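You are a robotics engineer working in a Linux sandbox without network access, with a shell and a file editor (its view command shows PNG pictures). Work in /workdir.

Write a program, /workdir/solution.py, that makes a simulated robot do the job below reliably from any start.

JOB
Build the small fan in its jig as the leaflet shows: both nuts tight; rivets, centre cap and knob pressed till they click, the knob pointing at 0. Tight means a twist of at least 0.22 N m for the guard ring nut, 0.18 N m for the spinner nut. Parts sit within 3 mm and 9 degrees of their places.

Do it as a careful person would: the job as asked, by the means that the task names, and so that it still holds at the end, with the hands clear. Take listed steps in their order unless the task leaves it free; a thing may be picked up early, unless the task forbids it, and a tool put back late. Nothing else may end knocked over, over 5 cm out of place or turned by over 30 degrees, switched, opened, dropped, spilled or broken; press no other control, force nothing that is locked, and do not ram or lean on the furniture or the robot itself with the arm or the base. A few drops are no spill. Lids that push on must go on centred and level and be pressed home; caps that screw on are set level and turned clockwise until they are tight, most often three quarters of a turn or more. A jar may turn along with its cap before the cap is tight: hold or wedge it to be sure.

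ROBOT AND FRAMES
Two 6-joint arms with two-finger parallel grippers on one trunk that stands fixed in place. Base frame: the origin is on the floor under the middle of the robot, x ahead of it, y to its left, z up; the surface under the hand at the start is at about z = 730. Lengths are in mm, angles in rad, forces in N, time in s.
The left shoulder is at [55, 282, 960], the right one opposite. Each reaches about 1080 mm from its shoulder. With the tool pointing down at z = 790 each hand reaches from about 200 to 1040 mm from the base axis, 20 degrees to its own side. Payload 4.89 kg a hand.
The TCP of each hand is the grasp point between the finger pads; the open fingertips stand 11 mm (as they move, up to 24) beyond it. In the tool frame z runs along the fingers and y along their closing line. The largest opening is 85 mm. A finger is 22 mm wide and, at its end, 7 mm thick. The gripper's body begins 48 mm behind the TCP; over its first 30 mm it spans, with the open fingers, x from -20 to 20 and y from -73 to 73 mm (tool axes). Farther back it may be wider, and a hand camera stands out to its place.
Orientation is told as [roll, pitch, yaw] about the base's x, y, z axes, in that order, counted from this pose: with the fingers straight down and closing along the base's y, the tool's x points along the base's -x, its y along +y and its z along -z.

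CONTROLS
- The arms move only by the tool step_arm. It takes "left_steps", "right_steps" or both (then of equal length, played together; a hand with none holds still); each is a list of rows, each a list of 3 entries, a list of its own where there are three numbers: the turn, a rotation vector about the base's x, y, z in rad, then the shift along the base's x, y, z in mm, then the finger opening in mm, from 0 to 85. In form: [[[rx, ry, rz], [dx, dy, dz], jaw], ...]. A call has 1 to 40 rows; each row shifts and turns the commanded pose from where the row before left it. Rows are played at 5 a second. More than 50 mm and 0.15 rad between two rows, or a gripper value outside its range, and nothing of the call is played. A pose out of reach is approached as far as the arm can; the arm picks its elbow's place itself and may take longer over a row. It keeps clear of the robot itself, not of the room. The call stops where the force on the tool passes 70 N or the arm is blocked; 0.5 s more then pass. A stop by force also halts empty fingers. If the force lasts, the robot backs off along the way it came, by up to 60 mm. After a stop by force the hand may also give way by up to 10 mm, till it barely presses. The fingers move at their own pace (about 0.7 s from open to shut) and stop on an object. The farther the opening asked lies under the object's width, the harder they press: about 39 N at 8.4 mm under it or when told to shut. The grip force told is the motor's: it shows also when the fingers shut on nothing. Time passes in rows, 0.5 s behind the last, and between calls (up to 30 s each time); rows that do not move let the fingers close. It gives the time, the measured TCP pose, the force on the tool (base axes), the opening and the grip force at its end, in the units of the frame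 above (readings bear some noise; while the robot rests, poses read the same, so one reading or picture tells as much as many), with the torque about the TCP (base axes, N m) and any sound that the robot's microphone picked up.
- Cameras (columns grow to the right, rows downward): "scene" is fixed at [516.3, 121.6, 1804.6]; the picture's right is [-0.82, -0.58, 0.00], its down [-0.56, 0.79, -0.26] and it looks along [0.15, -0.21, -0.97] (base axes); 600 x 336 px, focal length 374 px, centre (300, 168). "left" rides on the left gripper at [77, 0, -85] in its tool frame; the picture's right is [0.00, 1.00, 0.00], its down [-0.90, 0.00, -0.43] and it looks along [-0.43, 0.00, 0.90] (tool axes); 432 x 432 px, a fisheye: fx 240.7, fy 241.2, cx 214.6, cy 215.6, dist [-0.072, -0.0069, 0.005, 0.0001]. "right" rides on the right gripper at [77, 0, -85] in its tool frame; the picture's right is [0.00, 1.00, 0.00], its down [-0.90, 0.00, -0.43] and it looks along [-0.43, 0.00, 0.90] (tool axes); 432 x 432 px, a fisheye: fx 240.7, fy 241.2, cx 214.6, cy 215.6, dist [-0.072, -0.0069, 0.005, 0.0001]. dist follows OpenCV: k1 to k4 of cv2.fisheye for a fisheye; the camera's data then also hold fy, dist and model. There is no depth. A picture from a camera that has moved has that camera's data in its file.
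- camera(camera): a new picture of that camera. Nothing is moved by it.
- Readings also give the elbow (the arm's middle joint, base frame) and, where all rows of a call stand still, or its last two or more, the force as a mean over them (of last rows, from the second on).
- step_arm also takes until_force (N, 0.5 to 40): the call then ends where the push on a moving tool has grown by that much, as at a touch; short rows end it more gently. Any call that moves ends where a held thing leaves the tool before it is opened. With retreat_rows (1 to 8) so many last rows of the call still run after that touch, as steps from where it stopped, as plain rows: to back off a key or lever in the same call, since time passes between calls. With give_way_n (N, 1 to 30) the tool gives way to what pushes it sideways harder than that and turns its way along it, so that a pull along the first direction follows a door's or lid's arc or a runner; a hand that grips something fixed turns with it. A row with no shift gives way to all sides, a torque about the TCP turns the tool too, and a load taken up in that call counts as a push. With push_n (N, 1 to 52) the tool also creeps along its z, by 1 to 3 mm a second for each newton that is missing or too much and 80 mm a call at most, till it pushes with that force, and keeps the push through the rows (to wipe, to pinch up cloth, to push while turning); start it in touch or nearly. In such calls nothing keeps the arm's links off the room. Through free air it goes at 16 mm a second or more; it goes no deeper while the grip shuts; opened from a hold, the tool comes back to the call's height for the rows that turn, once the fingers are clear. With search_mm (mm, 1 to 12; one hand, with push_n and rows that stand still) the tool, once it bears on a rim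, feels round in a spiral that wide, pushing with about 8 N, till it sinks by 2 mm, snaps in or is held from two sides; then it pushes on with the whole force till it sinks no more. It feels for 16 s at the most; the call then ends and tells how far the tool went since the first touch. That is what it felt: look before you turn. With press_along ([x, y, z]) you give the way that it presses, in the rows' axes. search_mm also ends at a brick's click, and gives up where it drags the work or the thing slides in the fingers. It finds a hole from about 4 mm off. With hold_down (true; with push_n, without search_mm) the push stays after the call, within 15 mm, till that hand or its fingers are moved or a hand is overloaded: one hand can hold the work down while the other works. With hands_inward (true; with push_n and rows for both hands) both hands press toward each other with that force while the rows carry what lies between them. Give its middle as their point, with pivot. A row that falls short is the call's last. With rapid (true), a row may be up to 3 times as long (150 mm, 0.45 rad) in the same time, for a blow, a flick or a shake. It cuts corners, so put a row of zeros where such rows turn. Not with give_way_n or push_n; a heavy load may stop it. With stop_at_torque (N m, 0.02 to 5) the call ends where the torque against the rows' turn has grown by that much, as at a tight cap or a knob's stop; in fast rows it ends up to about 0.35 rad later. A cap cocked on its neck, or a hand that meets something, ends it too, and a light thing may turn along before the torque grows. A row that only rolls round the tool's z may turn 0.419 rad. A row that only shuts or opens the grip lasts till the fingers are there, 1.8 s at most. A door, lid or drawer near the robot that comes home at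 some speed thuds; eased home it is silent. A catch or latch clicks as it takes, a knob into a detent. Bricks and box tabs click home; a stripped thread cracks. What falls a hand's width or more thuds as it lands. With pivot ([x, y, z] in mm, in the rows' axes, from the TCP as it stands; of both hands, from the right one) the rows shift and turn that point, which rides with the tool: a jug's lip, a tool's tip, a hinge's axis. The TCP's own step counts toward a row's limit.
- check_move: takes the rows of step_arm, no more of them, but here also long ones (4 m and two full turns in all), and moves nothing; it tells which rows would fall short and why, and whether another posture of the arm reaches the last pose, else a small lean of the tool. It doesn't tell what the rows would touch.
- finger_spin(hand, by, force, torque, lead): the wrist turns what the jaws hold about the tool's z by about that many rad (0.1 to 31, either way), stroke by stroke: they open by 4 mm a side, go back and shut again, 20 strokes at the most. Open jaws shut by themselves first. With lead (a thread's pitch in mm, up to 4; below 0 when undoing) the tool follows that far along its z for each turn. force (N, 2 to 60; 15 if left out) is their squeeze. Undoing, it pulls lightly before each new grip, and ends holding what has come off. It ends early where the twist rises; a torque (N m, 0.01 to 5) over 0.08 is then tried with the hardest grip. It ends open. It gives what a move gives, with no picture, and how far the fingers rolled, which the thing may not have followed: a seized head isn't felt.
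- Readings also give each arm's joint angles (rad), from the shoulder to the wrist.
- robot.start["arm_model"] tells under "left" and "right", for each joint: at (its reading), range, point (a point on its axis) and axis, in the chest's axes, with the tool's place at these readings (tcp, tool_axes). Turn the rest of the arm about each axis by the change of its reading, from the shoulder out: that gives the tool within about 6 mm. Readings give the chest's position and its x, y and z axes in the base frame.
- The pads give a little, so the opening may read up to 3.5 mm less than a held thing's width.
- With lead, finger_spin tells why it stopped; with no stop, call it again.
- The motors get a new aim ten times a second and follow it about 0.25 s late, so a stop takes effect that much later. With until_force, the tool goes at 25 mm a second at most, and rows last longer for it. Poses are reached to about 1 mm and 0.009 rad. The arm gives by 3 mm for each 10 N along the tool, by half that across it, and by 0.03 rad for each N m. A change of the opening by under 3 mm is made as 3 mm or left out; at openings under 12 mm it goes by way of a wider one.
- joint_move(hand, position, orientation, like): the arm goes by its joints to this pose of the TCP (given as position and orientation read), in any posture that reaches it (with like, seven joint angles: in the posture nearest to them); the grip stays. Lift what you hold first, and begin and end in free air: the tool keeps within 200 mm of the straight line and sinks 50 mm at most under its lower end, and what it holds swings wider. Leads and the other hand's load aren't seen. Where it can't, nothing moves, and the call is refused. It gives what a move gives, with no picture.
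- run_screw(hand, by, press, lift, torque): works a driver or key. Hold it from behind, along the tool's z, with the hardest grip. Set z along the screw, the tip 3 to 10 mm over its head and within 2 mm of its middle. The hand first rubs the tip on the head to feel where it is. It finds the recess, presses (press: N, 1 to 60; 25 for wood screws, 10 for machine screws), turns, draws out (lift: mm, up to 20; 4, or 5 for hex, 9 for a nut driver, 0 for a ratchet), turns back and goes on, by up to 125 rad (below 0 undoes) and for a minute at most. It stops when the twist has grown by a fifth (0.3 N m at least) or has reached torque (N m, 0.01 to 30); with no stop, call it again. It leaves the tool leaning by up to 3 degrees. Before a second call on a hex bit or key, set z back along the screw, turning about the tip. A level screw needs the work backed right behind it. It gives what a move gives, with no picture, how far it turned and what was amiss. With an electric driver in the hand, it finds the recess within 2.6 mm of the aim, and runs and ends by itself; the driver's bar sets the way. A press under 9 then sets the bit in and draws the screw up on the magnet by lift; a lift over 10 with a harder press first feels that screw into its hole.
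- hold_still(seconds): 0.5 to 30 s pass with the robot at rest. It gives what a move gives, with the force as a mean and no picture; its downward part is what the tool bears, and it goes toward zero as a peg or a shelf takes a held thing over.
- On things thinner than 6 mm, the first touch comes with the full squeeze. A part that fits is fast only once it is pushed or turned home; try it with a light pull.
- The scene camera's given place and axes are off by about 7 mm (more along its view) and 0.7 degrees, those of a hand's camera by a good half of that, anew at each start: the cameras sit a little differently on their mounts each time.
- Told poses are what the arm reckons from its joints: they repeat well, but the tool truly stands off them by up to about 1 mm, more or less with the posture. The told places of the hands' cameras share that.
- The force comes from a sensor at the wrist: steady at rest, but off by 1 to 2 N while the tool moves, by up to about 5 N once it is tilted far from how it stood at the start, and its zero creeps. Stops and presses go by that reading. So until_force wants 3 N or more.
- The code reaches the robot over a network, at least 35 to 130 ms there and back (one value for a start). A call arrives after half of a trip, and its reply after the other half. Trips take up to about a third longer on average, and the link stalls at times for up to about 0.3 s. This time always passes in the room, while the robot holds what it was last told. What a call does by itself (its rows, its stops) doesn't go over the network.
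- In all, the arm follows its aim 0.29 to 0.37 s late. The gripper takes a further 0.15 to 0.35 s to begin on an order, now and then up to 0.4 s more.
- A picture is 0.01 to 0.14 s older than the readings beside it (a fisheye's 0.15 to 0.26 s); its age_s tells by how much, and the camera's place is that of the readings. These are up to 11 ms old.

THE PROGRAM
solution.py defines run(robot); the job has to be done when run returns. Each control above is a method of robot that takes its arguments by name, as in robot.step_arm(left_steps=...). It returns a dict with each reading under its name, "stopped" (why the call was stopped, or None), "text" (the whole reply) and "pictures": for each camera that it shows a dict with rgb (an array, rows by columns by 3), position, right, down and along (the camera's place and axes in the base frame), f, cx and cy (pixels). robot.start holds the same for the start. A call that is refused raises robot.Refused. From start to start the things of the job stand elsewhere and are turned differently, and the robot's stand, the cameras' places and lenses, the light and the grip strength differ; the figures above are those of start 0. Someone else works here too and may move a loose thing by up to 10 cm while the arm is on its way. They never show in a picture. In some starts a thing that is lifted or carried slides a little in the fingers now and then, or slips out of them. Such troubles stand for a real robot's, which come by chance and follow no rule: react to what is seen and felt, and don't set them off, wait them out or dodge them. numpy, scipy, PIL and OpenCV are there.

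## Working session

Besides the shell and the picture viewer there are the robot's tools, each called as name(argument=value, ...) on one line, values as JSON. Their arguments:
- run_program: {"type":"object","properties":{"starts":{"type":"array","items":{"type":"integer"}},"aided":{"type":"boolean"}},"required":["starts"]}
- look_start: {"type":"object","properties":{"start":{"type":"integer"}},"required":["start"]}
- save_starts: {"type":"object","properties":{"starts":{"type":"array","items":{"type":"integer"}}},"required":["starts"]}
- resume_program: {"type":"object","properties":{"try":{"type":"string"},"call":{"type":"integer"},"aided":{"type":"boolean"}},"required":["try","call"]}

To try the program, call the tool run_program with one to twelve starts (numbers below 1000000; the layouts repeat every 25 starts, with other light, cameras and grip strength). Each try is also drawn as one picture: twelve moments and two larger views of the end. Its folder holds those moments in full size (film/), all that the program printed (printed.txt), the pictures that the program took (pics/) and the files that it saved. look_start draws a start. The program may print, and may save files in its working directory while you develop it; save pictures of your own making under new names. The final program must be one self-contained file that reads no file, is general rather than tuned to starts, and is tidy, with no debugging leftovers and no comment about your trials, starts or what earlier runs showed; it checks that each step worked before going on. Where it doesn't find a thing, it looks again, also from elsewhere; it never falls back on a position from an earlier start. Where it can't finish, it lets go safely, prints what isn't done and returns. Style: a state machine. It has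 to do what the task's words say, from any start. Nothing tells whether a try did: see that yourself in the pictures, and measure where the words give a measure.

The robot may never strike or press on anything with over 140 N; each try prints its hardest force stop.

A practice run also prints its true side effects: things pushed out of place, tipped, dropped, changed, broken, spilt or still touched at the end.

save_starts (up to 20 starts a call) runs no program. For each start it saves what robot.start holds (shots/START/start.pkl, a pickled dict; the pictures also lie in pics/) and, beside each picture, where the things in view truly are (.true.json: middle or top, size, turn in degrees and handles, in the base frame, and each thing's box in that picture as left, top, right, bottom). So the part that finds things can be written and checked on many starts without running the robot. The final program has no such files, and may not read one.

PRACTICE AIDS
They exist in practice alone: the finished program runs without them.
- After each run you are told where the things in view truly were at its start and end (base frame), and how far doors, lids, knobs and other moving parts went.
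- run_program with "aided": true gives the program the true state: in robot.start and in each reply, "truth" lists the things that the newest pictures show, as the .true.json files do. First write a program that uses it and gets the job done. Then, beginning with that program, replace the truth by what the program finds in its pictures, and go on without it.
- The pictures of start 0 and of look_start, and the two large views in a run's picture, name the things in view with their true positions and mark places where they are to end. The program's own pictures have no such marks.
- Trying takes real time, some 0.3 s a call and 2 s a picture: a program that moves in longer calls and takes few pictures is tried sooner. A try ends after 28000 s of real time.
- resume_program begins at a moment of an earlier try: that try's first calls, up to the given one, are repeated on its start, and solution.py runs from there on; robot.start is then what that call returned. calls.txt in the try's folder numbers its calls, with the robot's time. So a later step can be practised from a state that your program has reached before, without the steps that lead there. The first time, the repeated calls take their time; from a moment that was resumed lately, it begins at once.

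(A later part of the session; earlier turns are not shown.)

View /workdir/tmp/m.png

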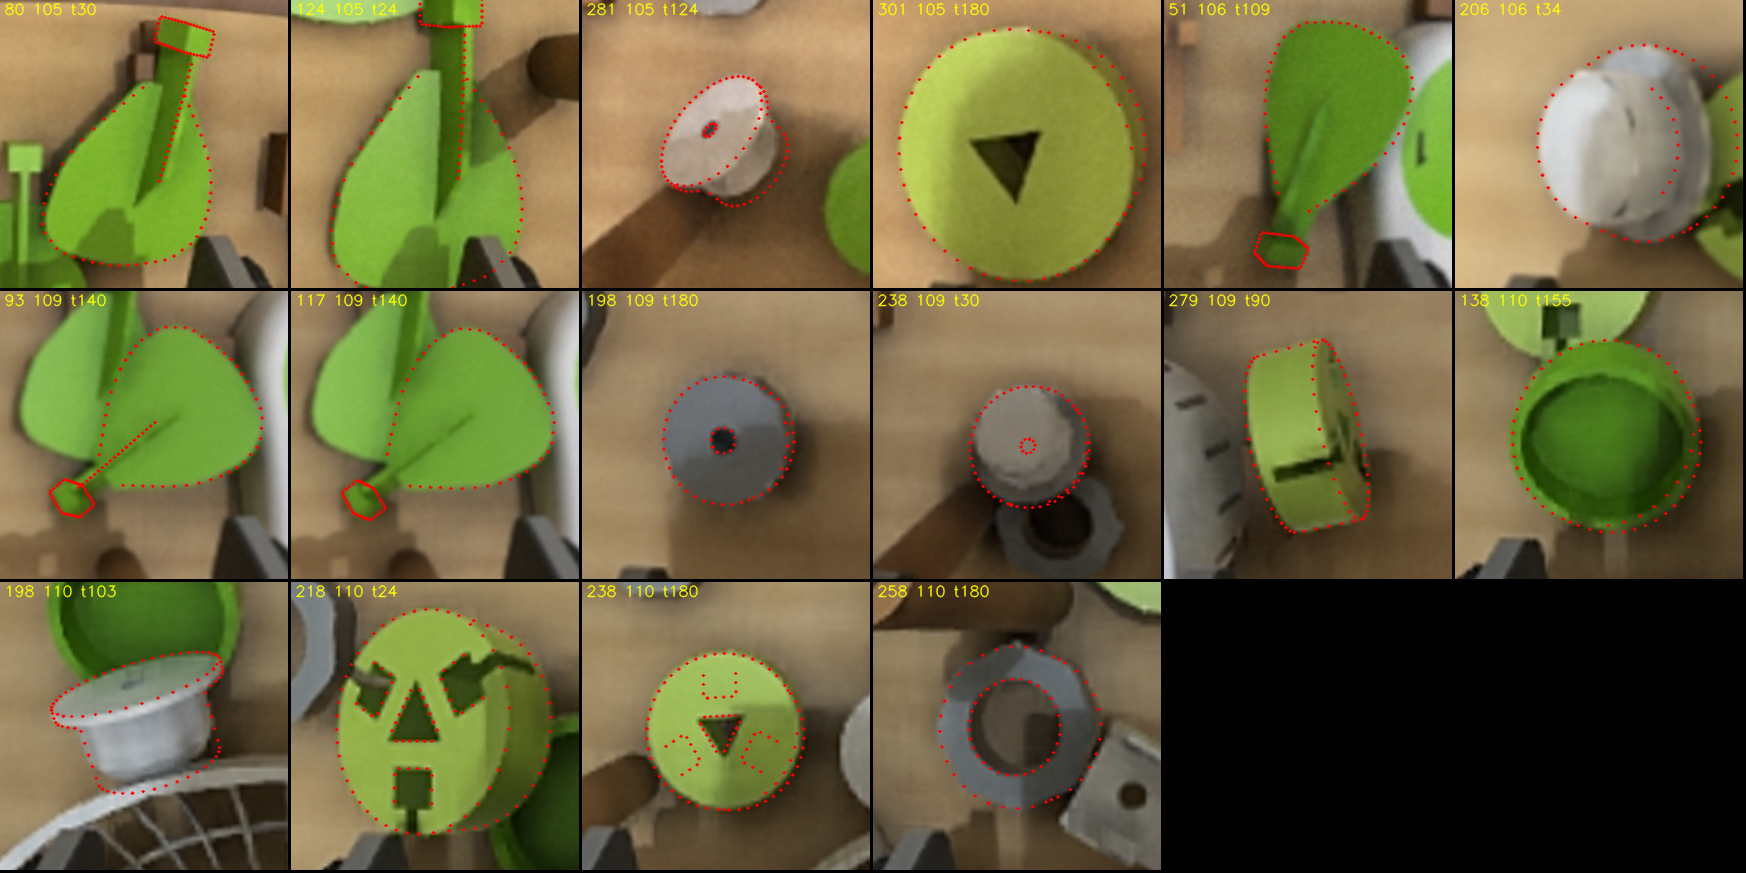

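```bash
cd /workdir && wc -l src/*.py && cat src/a_base.py src/b_arm.py
```

```text
   94 src/a_base.py
  177 src/b_arm.py
  276 src/c_vision.py
   87 src/d_jig.py
  440 src/e_parts.py
  108 src/f_find.py
  207 src/g_cell.py
  125 src/h_plan.py
  480 src/i_job.py
 1994 total
"""Build the small fan in its jig.

Lengths are in mm, angles in rad.  Poses are 4 x 4 matrices.  The jig frame has its origin on the
motor's axis at the height of the table top, with x pointing from the dial to the motor.
"""
from collections import Counter, namedtuple
from copy import copy
from functools import lru_cache

import cv2
import numpy as np
from scipy.ndimage import map_coordinates, maximum_filter
from scipy.spatial.transform import Rotation

UP = np.array([0.0, 0.0, 1.0])
DOWN_AXES = np.diag([-1.0, 1.0, -1.0])


class Setback(Exception):
    """A step did not work this time; it may be tried again."""


# ---------------------------------------------------------------- poses

def turn(vector):
    return Rotation.from_rotvec(vector).as_matrix()


def pose(position=(0, 0, 0), axes=None, yaw=0.0):
    T = np.eye(4)
    T[:3, :3] = turn([0, 0, yaw]) if axes is None else axes
    T[:3, 3] = position
    return T


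def tool_pose(position, yaw=0.0, lean=0.0, roll=0.0):
    """Fingers down, then leaning forward (away from the hand's camera), then turned by yaw."""
    return pose(position, Rotation.from_euler("xyz", [roll, -lean, yaw]).as_matrix() @ DOWN_AXES)


def inverse(T):
    return pose(-T[:3, :3].T @ T[:3, 3], T[:3, :3].T)


def apply(T, points):
    return np.asarray(points, float) @ T[:3, :3].T + T[:3, 3]


def shifted(T, by):
    return pose(T[:3, 3] + by, T[:3, :3])


def raised(T, height):
    return shifted(T, UP * height)


def nudged(T, step):
    """T moved in its own frame by three lengths and three turns."""
    return T @ pose(step[:3], turn(step[3:]))


def difference(A, B):
    """The shift and the turn, in base axes, that lead from A to B."""
    return B[:3, 3] - A[:3, 3], Rotation.from_matrix(B[:3, :3] @ A[:3, :3].T).as_rotvec()


def distance(A, B):
    return float(np.linalg.norm(A[:3, 3] - B[:3, 3]))


def yaw_of(T):
    return float(np.arctan2(T[1, 0] - T[0, 1], T[0, 0] + T[1, 1]))


def tilt_of(T):
    return float(np.arccos(np.clip(T[2, 2], -1, 1)))


def level(T, height):
    """T set level at that height."""
    return pose([*T[:2, 3], height], yaw=yaw_of(T))


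def wrap(angle, period=2 * np.pi):
    return (angle + period / 2) % period - period / 2


def unit(v):
    return v / (np.linalg.norm(v, axis=-1, keepdims=True) + 1e-12)


def heading(angle):
    return np.stack([np.cos(angle), np.sin(angle), 0 * np.asarray(angle, float)], -1)


# ---------------------------------------------------------------- the arms

CAMERA_PLACE, CAMERA_AXIS = np.array([77.0, 0.0, -85.0]), np.array([-0.43, 0.0, 0.903])
OPEN = 85.0


def fingertip(opening):
    """How far the fingertips stand beyond the TCP; they advance as the linkage closes."""
    swing = (opening / 2 - 4.9) / 57.1
    return 11.0 + 0.93 * (57.1 * np.sqrt(1 - swing ** 2) - 43.0)


@lru_cache(maxsize=None)
def hull(opening):
    """Points on the outside of the gripper and its camera, in the tool frame."""
    tip, half = fingertip(opening), opening / 2
    finger = [(11, half + out, tip - back) for out, back in (
        (0, 0), (3.5, 0), (7, 0), (0, 7), (9, 7), (0, 14), (11, 12), (13, 18), (17, 24), (21, 30))]
    sections = [*finger, (14, half + 24, tip - 36), (20, half + 31, -48), (20, 68, -72),
                *((20, y, -48) for y in np.arange(0, half + 20, 14))]
    points = [(x * a, y * b, z) for x, y, z in sections for a in (-1, -0.5, 0, 0.5, 1) for b in (-1, 1)]
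    around = heading(np.arange(24) * np.pi / 12)
    body = [around * radius + UP * z for radius, z in ((34, -72), (52, -79), (52, -110), (52, -140), (52, -170))]
    box = np.array([(a, b, c) for a in (-20, 0, 20) for b in (-18, 0, 18) for c in (-20, 14)])
    return np.vstack([points, *body, CAMERA_PLACE + box])


# What is left of the arm's length, of the room before the trunk and of the wrist's range (below zero: nothing);
# the last joint's angle; where the wrist's joints and the forearm's end are.
Posture = namedtuple("Posture", "stretch room supple roll wrist")


class Reach:
    """Closed-form reach of one arm in its usual posture, from the robot's arm model."""

    def __init__(self, model, chest):
        points, axes = np.array(model["point"]) + chest, np.array(model["axis"])
        tcp, side = np.array(model["tcp"]) + chest, axes[1]

        def span(a, b):
            return np.linalg.norm(np.cross(b - a, side))

        self.base = points[0]
        self.length = span(points[1], points[3]) + span(points[3], points[4])
        self.neck = abs((points[6] - points[5]) @ axes[5])
        self.hand = abs((tcp - points[5]) @ axes[6])
        self.offset = (points[6] - points[0]) @ side
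        self.roll_limit = model["range"][6][1] - 0.12

    def solve(self, T):
        x, z = T[:3, 0], T[:3, 2]
        centre = T[:3, 3] - self.hand * z
        flat = (centre - self.base)[:2]
        bearing = np.arctan2(flat[1], flat[0]) - np.arcsin(np.clip(self.offset / np.hypot(*flat), -1, 1))
        ahead = heading(bearing)
        across = np.array([-z[2] * ahead[0], -z[2] * ahead[1], z @ ahead])
        axis = unit(across)
        wrist = centre - self.neck * axis
        out, high = (wrist - self.base) @ ahead, wrist[2] - self.base[2]
        roll = np.arctan2(-axis @ T[:3, 1], -axis @ x)
        supple = min(self.roll_limit - abs(roll), np.linalg.norm(across) - 0.45)
        joints = np.array([centre, wrist, wrist - self.offset * heading(bearing + np.pi / 2)])
        return Posture(self.length - np.hypot(out, high), out - 215.0, 200.0 * supple, roll, joints)


class Hand:
    """One arm with its gripper and camera."""

    def __init__(self, robot, name, start):
        self.robot, self.name = robot, name
        self.side = 1 if name == "left" else -1
        self.reach = Reach(start["arm_model"][name], np.array(start["chest position"]))
        self.mount = np.zeros(6)
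        self.jaw, self.clicked = OPEN, False
        self.read(start)
        self.aim = self.at

    def read(self, reply):
        roll, pitch, yaw = reply[self.name + "_orientation"]
        self.at = tool_pose(reply[self.name + "_position"], yaw, -pitch, roll)
        self.force = np.array(reply[self.name + "_wrist_force"])
        self.width = reply[self.name + "_grip_width"]
        self.stopped, self.text = reply["stopped"] or "", reply["text"]
        self.listen(reply)

    def listen(self, reply):
        self.clicked |= any(line.startswith("heard") and ("snap" in line or "click" in line)
                            for line in reply["text"].split("\n"))

    def play(self, path, rest=0, **options):
        """Play the poses as rows, then `rest` still rows.  True if nothing stopped the hand."""
        path = list(path)
        path += [path[-1] if path else self.aim] * rest
        for first in range(0, len(path), 40):
            rows = []
            for T in path[first:first + 40]:
                shift, rotation = difference(self.aim, T)
                shift, rotation = shift.round(1), rotation.round(3)
                rows.append([rotation.tolist(), shift.tolist(), round(float(self.jaw), 1)])
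                self.aim = pose(self.aim[:3, 3] + shift, turn(rotation) @ self.aim[:3, :3])
            self.read(self.robot.step_arm(**{self.name + "_steps": rows}, **options))
            if self.stopped or "out of reach" in self.text:
                self.aim = self.at
                return False
        return True

    def line(self, goal, stride=30.0, start=None):
        start = self.aim if start is None else start
        shift, rotation = difference(start, goal)
        count = int(max(1, np.ceil(np.linalg.norm(shift) / stride), np.ceil(np.linalg.norm(rotation) / 0.12)))
        return [pose(start[:3, 3] + shift * k / count, turn(rotation * k / count) @ start[:3, :3])
                for k in range(1, count + 1)]

    def glide(self, path, rest=2):
        """Follow the poses through free air.  At rest the aim is drawn toward where the hand truly is."""
        if not self.play(path, rest):
            raise Setback(f"the {self.name} hand was held up: {self.stopped or 'out of reach'}")
        if rest >= 2:
            shift, rotation = difference(self.aim, self.at)
            self.aim = pose(self.aim[:3, 3] + shift * (1.0 if np.linalg.norm(shift) > 1.5 else 0.3),
                            turn(rotation * (1.0 if np.linalg.norm(rotation) > 0.018 else 0.3)) @ self.aim[:3, :3])

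    def move(self, goal, stride=30.0, rest=2):
        self.glide(self.line(goal, stride), rest)

    def settle(self, goal, tolerance):
        """Move to the goal, and take out what the joints' dead band leaves by short hops."""
        self.move(goal, 10.0)
        for _ in range(4):
            shift, rotation = difference(self.at, goal)
            if np.linalg.norm(shift[:2]) < tolerance and np.linalg.norm(rotation) < 0.025 * tolerance:
                return
            hop = pose(goal[:3, 3] + UP * 2.5, turn([0, 0, 0.02]) @ goal[:3, :3])
            self.glide([hop, hop, goal])

    def touch(self, way, force, stride=2.0):
        """Shift by the vector till the hand meets something.  True if it did."""
        start = self.aim
        if self.play(self.line(shifted(start, way), stride), until_force=force):
            return False
        if "as was asked" not in self.stopped:
            raise Setback(f"the {self.name} hand was held up: {self.stopped or 'out of reach'}")
        self.aim = shifted(start, unit(way) * (difference(start, self.at)[0] @ unit(way)))
        return True

    def press(self, force, **options):
        """Push straight down with the force, then ease off.  Returns the pose under the push."""
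        self.play([], rest=7, push_n=force, press_along=[0, 0, -1], **options)
        pressed = self.at
        if not self.stopped:
            self.play([], rest=5, push_n=2.0, press_along=[0, 0, -1])
        self.aim = self.at
        return pressed

    def twist(self, angle, stride, pitch=0.0, **options):
        """Turn about the tool's axis, following a thread of that pitch.  True if nothing stopped the hand."""
        turns = np.linspace(0, angle, int(abs(angle) / stride) + 2)[1:]
        return self.play([raised(self.aim @ pose(yaw=a), -a * pitch / (2 * np.pi)) for a in turns],
                         rapid=stride > 0.15, **options)

    def room_to_turn(self, sense):
        """How far the last joint can still turn the tool clockwise (sense 1) or back (sense -1)."""
        return max(0.0, self.reach.roll_limit + sense * self.reach.solve(self.aim).roll)

    def spin(self, **options):
        self.read(self.robot.finger_spin(hand=self.name, **options))
        self.aim, self.jaw = self.at, self.width

    def grip(self, opening):
        self.jaw = float(np.clip(opening, 0.0, OPEN))
        self.play([], rest=1)

    def picture(self):
        reply = self.robot.camera(camera=self.name)
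        self.listen(reply)
        return View(reply["pictures"][self.name], self)
```

```bash
cd /workdir && cat src/c_vision.py src/d_jig.py
```

```text
# ---------------------------------------------------------------- pictures and edge fitting

Edge = namedtuple("Edge", "feature points outward along")
LEAST_STEP = {"light": 0.18, "dark": 0.18, "green": 0.07, "grey": 0.09, "lime": 0.07, "black": 0.2, "any": 0.1}


class View:
    """A fisheye picture with the pose of its camera and of the tool that carries it."""

    def __init__(self, picture, hand):
        self.rgb = picture["rgb"]
        self.focal = np.array([picture["f"], picture["fy"]])
        self.centre = np.array([picture["cx"], picture["cy"]])
        self.dist = np.array(picture["dist"])
        left, _, right = np.linalg.svd(np.array([picture["right"], picture["down"], picture["along"]]).T)
        self.told = pose(picture["position"], left @ right)
        self.place(nudged(self.told, hand.mount))
        self.tool, self.opening = hand.at, hand.width
        colour = cv2.GaussianBlur(self.rgb.astype(np.float32), (0, 0), 0.6) + 6
        r, g, b = colour.transpose(2, 0, 1)
        total = r + g + b
        self.features = {"light": np.log(total), "dark": -np.log(total), "grey": 3 * (b - r) / total,
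                         "green": 3 * (g - (r + b) / 2) / total, "lime": 3 * (g - r) / total,
                         "black": -np.log(np.maximum(1.8 * r - b, 0.4 * r))}
        self.free = self.unhidden()
        wood = (self.free > 0) & (self.features["lime"] < -0.1)
        for name, low, high in (("grey", 0.12, 0.36), ("green", 0.1, 0.3)):
            over = self.features[name] - (np.median(self.features[name][wood]) if wood.any() else 0.0)
            self.features[name + "ness"] = np.clip((over - low) / (high - low), 0, 1)

    def place(self, camera):
        self.camera, self.eye = camera, camera[:3, 3]

    def project(self, points, camera=None):
        camera = self.camera if camera is None else camera
        q = (np.asarray(points, float) - camera[:3, 3]) @ camera[:3, :3]
        off = np.hypot(q[..., 0], q[..., 1]) + 1e-9
        angle = np.arctan2(off, q[..., 2])
        bent = angle * (1 + angle ** 2 * np.polyval(self.dist[::-1], np.minimum(angle, 1.4) ** 2))
        return q[..., :2] * (bent / off)[..., None] * self.focal + self.centre

    def unhidden(self):
        """1 where the picture shows the room: inside the lens's circle and not behind the fingers."""
        height, width = self.rgb.shape[:2]
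        free = np.zeros((height, width), np.uint8)
        cv2.circle(free, tuple(int(v) for v in self.centre), 232, 1, -1)
        tip, half = fingertip(self.opening), self.opening / 2
        blocks = [[(x, s * y, z) for x in (-deep, deep) for y in ys for z in zs]
                  for s in (-1, 1) for deep, ys, zs in (
                      (12, (half - 0.5, half + 8.5), (tip + 0.5, tip - 38)),
                      (11, (half + 2, half + 15), (tip - 16, tip - 38)),
                      (15, (half + 2, half + 25), (tip - 34, tip - 60)),
                      (20, (0, half + 33), (-52, -84)))]
        for block in blocks:
            self.blot(free, apply(self.tool, block))
        return cv2.erode(free, np.ones((5, 5), np.uint8), borderValue=0)

    def blot(self, free, points):
        outline = cv2.convexHull(self.project(points).astype(np.float32))
        cv2.fillConvexPoly(free, np.round(outline).astype(np.int32), 0)

    def past(self, points):
        """This view, without what is hidden behind the body that the points span."""
        view, free = copy(self), np.ones_like(self.free)
        self.blot(free, points)
        view.free = self.free & cv2.erode(free, np.ones((5, 5), np.uint8))
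        return view

    def sample(self, feature, pixels):
        return map_coordinates(self.features[feature], [pixels[..., 1], pixels[..., 0]], order=1, mode="nearest")

    def fall(self, feature, inner, outer):
        """How much the feature falls from the inner pixels to the outer; "any" is any change of colour."""
        if feature != "any":
            return self.sample(feature, inner) - self.sample(feature, outer)
        return np.sqrt(sum((weight * self.fall(name, inner, outer)) ** 2
                           for name, weight in (("light", 0.6), ("grey", 1.0), ("green", 1.0))))

    def shows(self, pixels):
        return map_coordinates(self.free, [pixels[..., 1], pixels[..., 0]], order=0, cval=0) > 0

    def normals(self, T, edge):
        """The edge's pixels, and unit vectors across it that point to the outside."""
        pixels = self.project(apply(T, edge.points))
        along = unit(self.project(apply(T, edge.points + 0.1 * edge.along)) - pixels)
        across = along[:, ::-1] * [1, -1]
        outward = self.project(apply(T, edge.points + 0.1 * edge.outward)) - pixels
        return pixels, across * np.sign(np.sum(across * outward, 1))[:, None]

    def seek(self, T, edge, reach, offset=0.0):
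        """Where the feature falls most steeply across the edge, within reach pixels of it."""
        pixels, across = self.normals(T, edge)
        pixels = pixels + offset
        steps = np.arange(-reach - 1, reach + 1.01, 0.25)
        scan = pixels[:, None] + steps[:, None] * across[:, None]
        fall, steps = self.fall(edge.feature, scan[:, :-6], scan[:, 6:]), steps[3:-3]
        best = np.argmax(fall * np.exp(-0.5 * (steps / (1.5 * reach)) ** 2), 1)
        peak = fall[np.arange(len(best)), best]
        weight = np.clip(fall - 0.6 * peak[:, None], 0, None) * (np.abs(steps - steps[best][:, None]) <= 1.5)
        found = pixels + across * (weight @ steps / (weight.sum(1) + 1e-9))[:, None]
        seen = self.shows(pixels) & self.shows(found)
        good = seen & (peak > LEAST_STEP[edge.feature]) & (best > 0) & (best < len(steps) - 1)
        return found, across, good, seen

    def response(self, T, edges, offsets, slack):
        """How well the picture bears out the edges (0 to 1) within slack pixels, for each of the pixel offsets."""
        total, count = np.zeros(len(offsets)), 0
        for edge in edges:
            pixels, across = self.normals(T, edge)
            at = pixels[None] + offsets[:, None]
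            fall = self.fall(edge.feature, at - slack * across, at + slack * across)
            total += (np.clip(fall / (3 * LEAST_STEP[edge.feature]), -0.3, 1) * self.shows(at)).sum(1)
            count += self.shows(pixels).sum()
        return total / max(count, 12)

    def best_offset(self, T, edges, reach, stride=1.0):
        """The shift in the picture that suits the edges best, and how well."""
        steps = np.arange(-reach, reach + 0.1, stride)
        offsets = np.stack(np.meshgrid(steps, steps), -1).reshape(-1, 2)
        scores = self.response(T, edges, offsets, 1.2 if stride < 3 else stride)
        return offsets[np.argmax(scores)], scores.max()

    def plan(self, T, half, cell, features):
        """The features on the plane z = 0 of T as square maps (first index x), and where they are seen."""
        steps = np.arange(-half, half + 0.01, cell)
        x, y = np.meshgrid(steps, steps, indexing="ij")
        points = apply(T, np.stack([x, y, 0 * x], -1))
        pixels = self.project(points)
        return [self.sample(name, pixels) for name in features], self.shows(pixels), points


def circle(feature, centre, radius, count, inward=False):
    """A level circle whose inside (or, with inward, whose outside) is rich in the feature."""
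    angles = (np.arange(count) + 0.5) * 2 * np.pi / count
    radial = heading(angles)
    return Edge(feature, centre + radius * radial, -radial if inward else radial, heading(angles + np.pi / 2))


def segment(feature, start, end, outward, count):
    start, end = np.array(start, float), np.array(end, float)
    share = (np.arange(count)[:, None] + 0.5) / count
    return Edge(feature, start + share * (end - start), np.tile(np.array(outward, float), (count, 1)),
                np.tile(unit(end - start), (count, 1)))


def polygon(feature, corners, spacing, closed=True):
    """The sides of a nearly level polygon that is rich in the feature; corners run anticlockwise."""
    corners = np.array(corners, float)
    sides = list(zip(corners, np.roll(corners, -1, 0)))
    return [segment(feature, a, b, np.cross(unit(b - a), UP), max(1, round(np.linalg.norm(b - a) / spacing)))
            for a, b in (sides if closed else sides[:-1])]


def subset(edge, keep):
    return Edge(edge.feature, edge.points[keep], edge.outward[keep], edge.along[keep])


def joined(edges):
    """One edge for each feature."""
    names = sorted({edge.feature for edge in edges if len(edge.points)})
    return [Edge(name, *(np.vstack([edge[k] for edge in edges if edge.feature == name]) for k in (1, 2, 3)))
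            for name in names]


def repeated(edges, times):
    """The edges at each of `times` equal turns about z."""
    turns = [turn([0, 0, 2 * np.pi * k / times]) for k in range(times)]
    return [Edge(edge.feature, *(part @ R.T for part in edge[1:])) for R in turns for edge in edges]


def drum(feature, radius, bottom, top, eye, count=48):
    """The outline of an upright cylinder as seen from the eye."""
    edges = []
    for z, face_seen in ((top, eye[2] > top), (bottom, eye[2] < bottom)):
        rim = circle(feature, UP * z, radius, count)
        wall_seen = np.sum(rim.outward * (eye - rim.points), 1) > 0
        outward = rim.outward if face_seen else rim.outward * 0 + UP * np.sign(z - (top + bottom) / 2)
        edges.append(subset(rim._replace(outward=outward), wall_seen != face_seen))
    return edges + flanks(feature, (radius, bottom), (radius, top), eye, 2 * np.pi * radius / count)


def flanks(feature, lower, upper, eye, spacing):
    """The two sides of a steep cone between two rings (radius, height), as seen from the eye."""
    away = np.hypot(eye[0], eye[1])
    if away < 1.5 * upper[0]:
        return []
    count = max(2, int((upper[1] - lower[1]) / spacing * away / np.linalg.norm(eye)))
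    sides = [heading(np.arctan2(eye[1], eye[0]) + sign * np.arccos(upper[0] / away)) for sign in (-1, 1)]
    return [segment(feature, side * lower[0] + UP * lower[1], side * upper[0] + UP * upper[1], side, count)
            for side in sides]


def block(feature, lower, upper, eye, spacing):
    """The outline of a box between two corners, as seen from the eye."""
    bounds, edges, axes = np.array([lower, upper], float), [], np.eye(3)
    seen = np.array([eye < bounds[0], eye > bounds[1]])
    for along, (a, b) in enumerate(((1, 2), (0, 2), (0, 1))):
        for i, j in ((0, 0), (0, 1), (1, 0), (1, 1)):
            if seen[i, a] != seen[j, b]:
                ends = bounds * axes[along] + bounds[i] * axes[a] + bounds[j] * axes[b]
                outward = (2 * i - 1) * axes[a] + (2 * j - 1) * axes[b]
                edges.append(segment(feature, *ends, outward, round(np.ptp(bounds[:, along]) / spacing)))
    return edges


def beside(edges, eye, radius, bottom, top):
    """The parts of the edges that are seen neither before nor behind an upright cylinder."""
    kept = []
    for edge in edges:
        ray = edge.points - eye
        limits = np.sort((np.array([bottom, top]) - eye[2]) / (ray[:, 2:] + 1e-9), 1)
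        nearest = np.clip(-(ray[:, :2] @ eye[:2]) / (np.sum(ray[:, :2] ** 2, 1) + 1e-9), *limits.T)
        kept.append(subset(edge, np.linalg.norm(eye[:2] + nearest[:, None] * ray[:, :2], axis=1) > radius))
    return kept


def solve(misses, sigma, start, scale):
    """Robust Gauss-Newton: the parameters that make the misses (pixels) small, given their priors."""
    x, sigma = np.array(start, float), np.asarray(sigma, float)
    for _ in range(3):
        miss = misses(x)
        slope = np.stack([(misses(x + 1e-3 * step) - miss) / 1e-3 for step in np.diag(sigma)], 1)
        weight = 1 / (1 + (miss / scale) ** 2) / 0.6 ** 2
        normal = slope.T @ (slope * weight[:, None]) + np.eye(len(x))
        x = x - sigma * np.linalg.solve(normal, slope.T @ (weight * miss) + x / sigma)
    return x


def fit(views, shape, guess, sigma, reaches=(4, 3, 2, 1.5), search=0, about=None):
    """The pose near the guess at which the shape's edges lie on those of the views, and the share that does.

    shape(eye) gives the edges that are seen from a place in the shape's frame.  sigma tells how far
    the pose may differ from the guess, along and about the axes of the pose `about` (else its own).
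    With search, each view is first scanned that many pixels around the guess.
    """
    about = guess if about is None else about
    inner, x, share = inverse(about) @ guess, np.zeros(6), 0.0
    for number, reach in enumerate(reaches):
        T, sought, seen_count = nudged(about, x) @ inner, [], 0
        for view in views:
            edges = joined(shape(apply(inverse(T), view.eye)))
            offset = view.best_offset(T, edges, search)[0] if search and number == 0 else 0.0
            for edge in edges:
                found, across, good, seen = view.seek(T, edge, reach, offset)
                sought.append((view, edge.points[good], found[good], across[good]))
                seen_count += seen.sum()

        def misses(step):
            moved = nudged(about, step) @ inner
            return np.concatenate([np.sum((view.project(apply(moved, points)) - found) * across, 1)
                                   for view, points, found, across in sought])

        if sum(len(item[1]) for item in sought) < 8:
            return T, 0.0
        x = solve(misses, sigma, x, 0.3 * (reach + (search if number == 0 else 0)))
        share = np.sum(np.abs(misses(x)) < 0.9) / max(seen_count, 20)
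    return nudged(about, x) @ inner, float(share)


def disc_mean(image, radius, inner=-1.0):
    """The mean of the map over a disc (or ring) around each cell; radii are in cells."""
    steps = np.arange(-int(radius), int(radius) + 1)
    away = np.hypot(*np.meshgrid(steps, steps))
    kernel = ((away <= radius) & (away > inner)).astype(np.float32)
    return cv2.filter2D(image.astype(np.float32), -1, kernel / kernel.sum(), borderType=cv2.BORDER_CONSTANT)


def peaks(score, spacing, least, most=4):
    """The highest cells of the map, no two of them nearer than the spacing."""
    score, found = cv2.GaussianBlur(score.astype(np.float32), (0, 0), 1.0), []
    while len(found) < most and score.max() > least:
        found.append(np.unravel_index(np.argmax(score), score.shape))
        cv2.circle(score, (int(found[-1][1]), int(found[-1][0])), int(spacing), 0.0, -1)
    return found


# ---------------------------------------------------------------- the jig

BOARD_TOP, BOARD_X, BOARD_Y = 9.0, (-225.0, 115.0), 400.0
TABLE_FRONT, WALL_Y = -262.0, -600.0
RAISED = 45.0        # a part whose middle is higher than this is on the fan
MOTOR_TOP, MOTOR_RADIUS = 83.0, 43.3
DIAL, DIAL_RADIUS = np.array([-168.0, 0.0, 45.7]), 32.2
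POST_ANGLES = np.pi / 4 + np.arange(4) * np.pi / 2
POSTS, POST_TOP = heading(POST_ANGLES) * 121.5, 125.0
RIVET_SEAT, RACK_TOP = 120.0, 23.0
RACK_HOLES = [(x, y) for x in (-149.5, -194.5) for y in (-335.0, -378.0)]
HOLDERS = [(-211.5, -105.5 - 78.0 * k, 17.5) for k in range(3)]
# What is fixed, as boxes (x from, x to, y from, y to, top) and as rings (x, y, inner, outer radius, top).
FIXED_BOXES = np.array([(TABLE_FRONT, 900, -900, 900, 0), (*BOARD_X, -BOARD_Y, BOARD_Y, BOARD_TOP),
                        (-208, -136, -393, -320, RACK_TOP),
                        *((x - 8, x + 15, y - 8, y + 8, 23) for x, y, _ in HOLDERS),
                        (-180, -156, -60, 60, 26), (-14, 14, -60, 60, 28),
                        (170, 900, -900, 900, 110), (230, 900, -900, 900, 300)])
FIXED_RINGS = np.array([(0, 0, 0, 46, MOTOR_TOP + 1), (0, 0, 28, 33, 89), (0, 0, 0, 12, 99), (0, 0, 0, 8, 116),
                        (0, 0, 0, 3, 130), (-60, 0, 0, 22, 50), (-100, 0, 0, 36, 48), (-135, 0, 0, 42, 46),
                        (-168, 0, 0, 44, 46), (-168, 0, 0, 3, 58),
                        *((x, y, 0, 10, POST_TOP) for x, y, _ in POSTS)])


def on_board(x, y):
    return (x > BOARD_X[0]) & (x < BOARD_X[1]) & (np.abs(y) < BOARD_Y)


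def dial_shape(eye):
    return [circle("green", np.zeros(3), DIAL_RADIUS, 48)]


def jig_shape(eye):
    holes = [circle("dark", post + UP * POST_TOP, 4.9, 12) for post in POSTS]
    return [circle("grey", UP * MOTOR_TOP, MOTOR_RADIUS, 48), circle("green", DIAL, DIAL_RADIUS, 48), *holes]


def spot_jig(view, table):
    """The jig's pose from one picture: a green dial in a white base, and the motor's face beside it."""
    middle = view.eye + [110, 0, 0]
    (green, grey), seen, points = view.plan(pose([*middle[:2], table + DIAL[2]]), 330, 3.0, ("lime", "grey"))
    pale = np.clip(grey + 0.45, 0, 0.3) / 0.3 * seen
    leafy = np.clip(green / 0.15, 0, 1) * seen
    score = disc_mean(leafy, 9) * disc_mean(pale * (1 - leafy), 14, 11.5)
    best = (0.0, None)
    for cell in peaks(score, 15, 0.15):
        dial, _ = fit([view], dial_shape, pose(points[cell]), [10, 10, 1, 0.01, 0.01, 0.01], (6, 4, 3, 2), search=5)
        guesses = [pose(dial[:3, 3], yaw=yaw) @ pose(-DIAL) for yaw in np.arange(-0.6, 0.61, 0.02)]
        for guess in sorted(guesses, key=lambda T: -view.best_offset(T, jig_shape(None), 2)[1])[:5]:
            T, share = fit([view], jig_shape, guess, [10, 10, 8, 0.01, 0.01, 0.05], (5, 4, 3, 2), search=3)
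            best = max(best, (share, T), key=lambda item: item[0])
    return best[1] if best[0] > 0.45 else None


def calibrate(views_by_hand, jig):
    """Each camera's true seat on its hand, and the jig's pose, from pictures taken at different turns."""
    edges = joined(jig_shape(None))
    views = [(k, view) for k, group in enumerate(views_by_hand) for view in group]
    mount_sigma, jitter_sigma = [5, 5, 5, 0.01, 0.01, 0.01], [0.2, 0.2, 0.2, 0.0005, 0.0005, 0.0005]
    hands = len(views_by_hand)
    sigma = np.r_[[20, 20, 10, 1e-4, 1e-4, 0.05], mount_sigma * hands, jitter_sigma * len(views)]
    x = np.zeros(len(sigma))

    def cameras(x):
        steps = x[6:].reshape(-1, 6)
        return [nudged(view.told, steps[k] + steps[hands + n]) for n, (k, view) in enumerate(views)]

    for number, reach in enumerate((5, 4, 3, 2, 1.5)):
        T, sought = nudged(jig, x[:6]), []
        for n, ((_, view), camera) in enumerate(zip(views, cameras(x))):
            view.place(camera)
            offset = view.best_offset(T, edges, 18)[0] if number == 0 else 0.0
            for edge in edges:
                found, across, good, _ = view.seek(T, edge, reach, offset)
                sought.append((n, edge.points[good], found[good], across[good]))

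        def misses(x):
            T, placed = nudged(jig, x[:6]), cameras(x)
            return np.concatenate([np.sum((views[n][1].project(apply(T, points), placed[n]) - found) * across, 1)
                                   for n, points, found, across in sought])

        x = solve(misses, sigma, x, 6.0 if number == 0 else 0.3 * reach)
    borne_out = np.sum(np.abs(misses(x)) < 0.7) / (len(views) * sum(len(edge.points) for edge in edges))
    T = nudged(jig, x[:6])
    return x[6:6 + 6 * hands].reshape(-1, 6), level(T, T[2, 3]), borne_out
```

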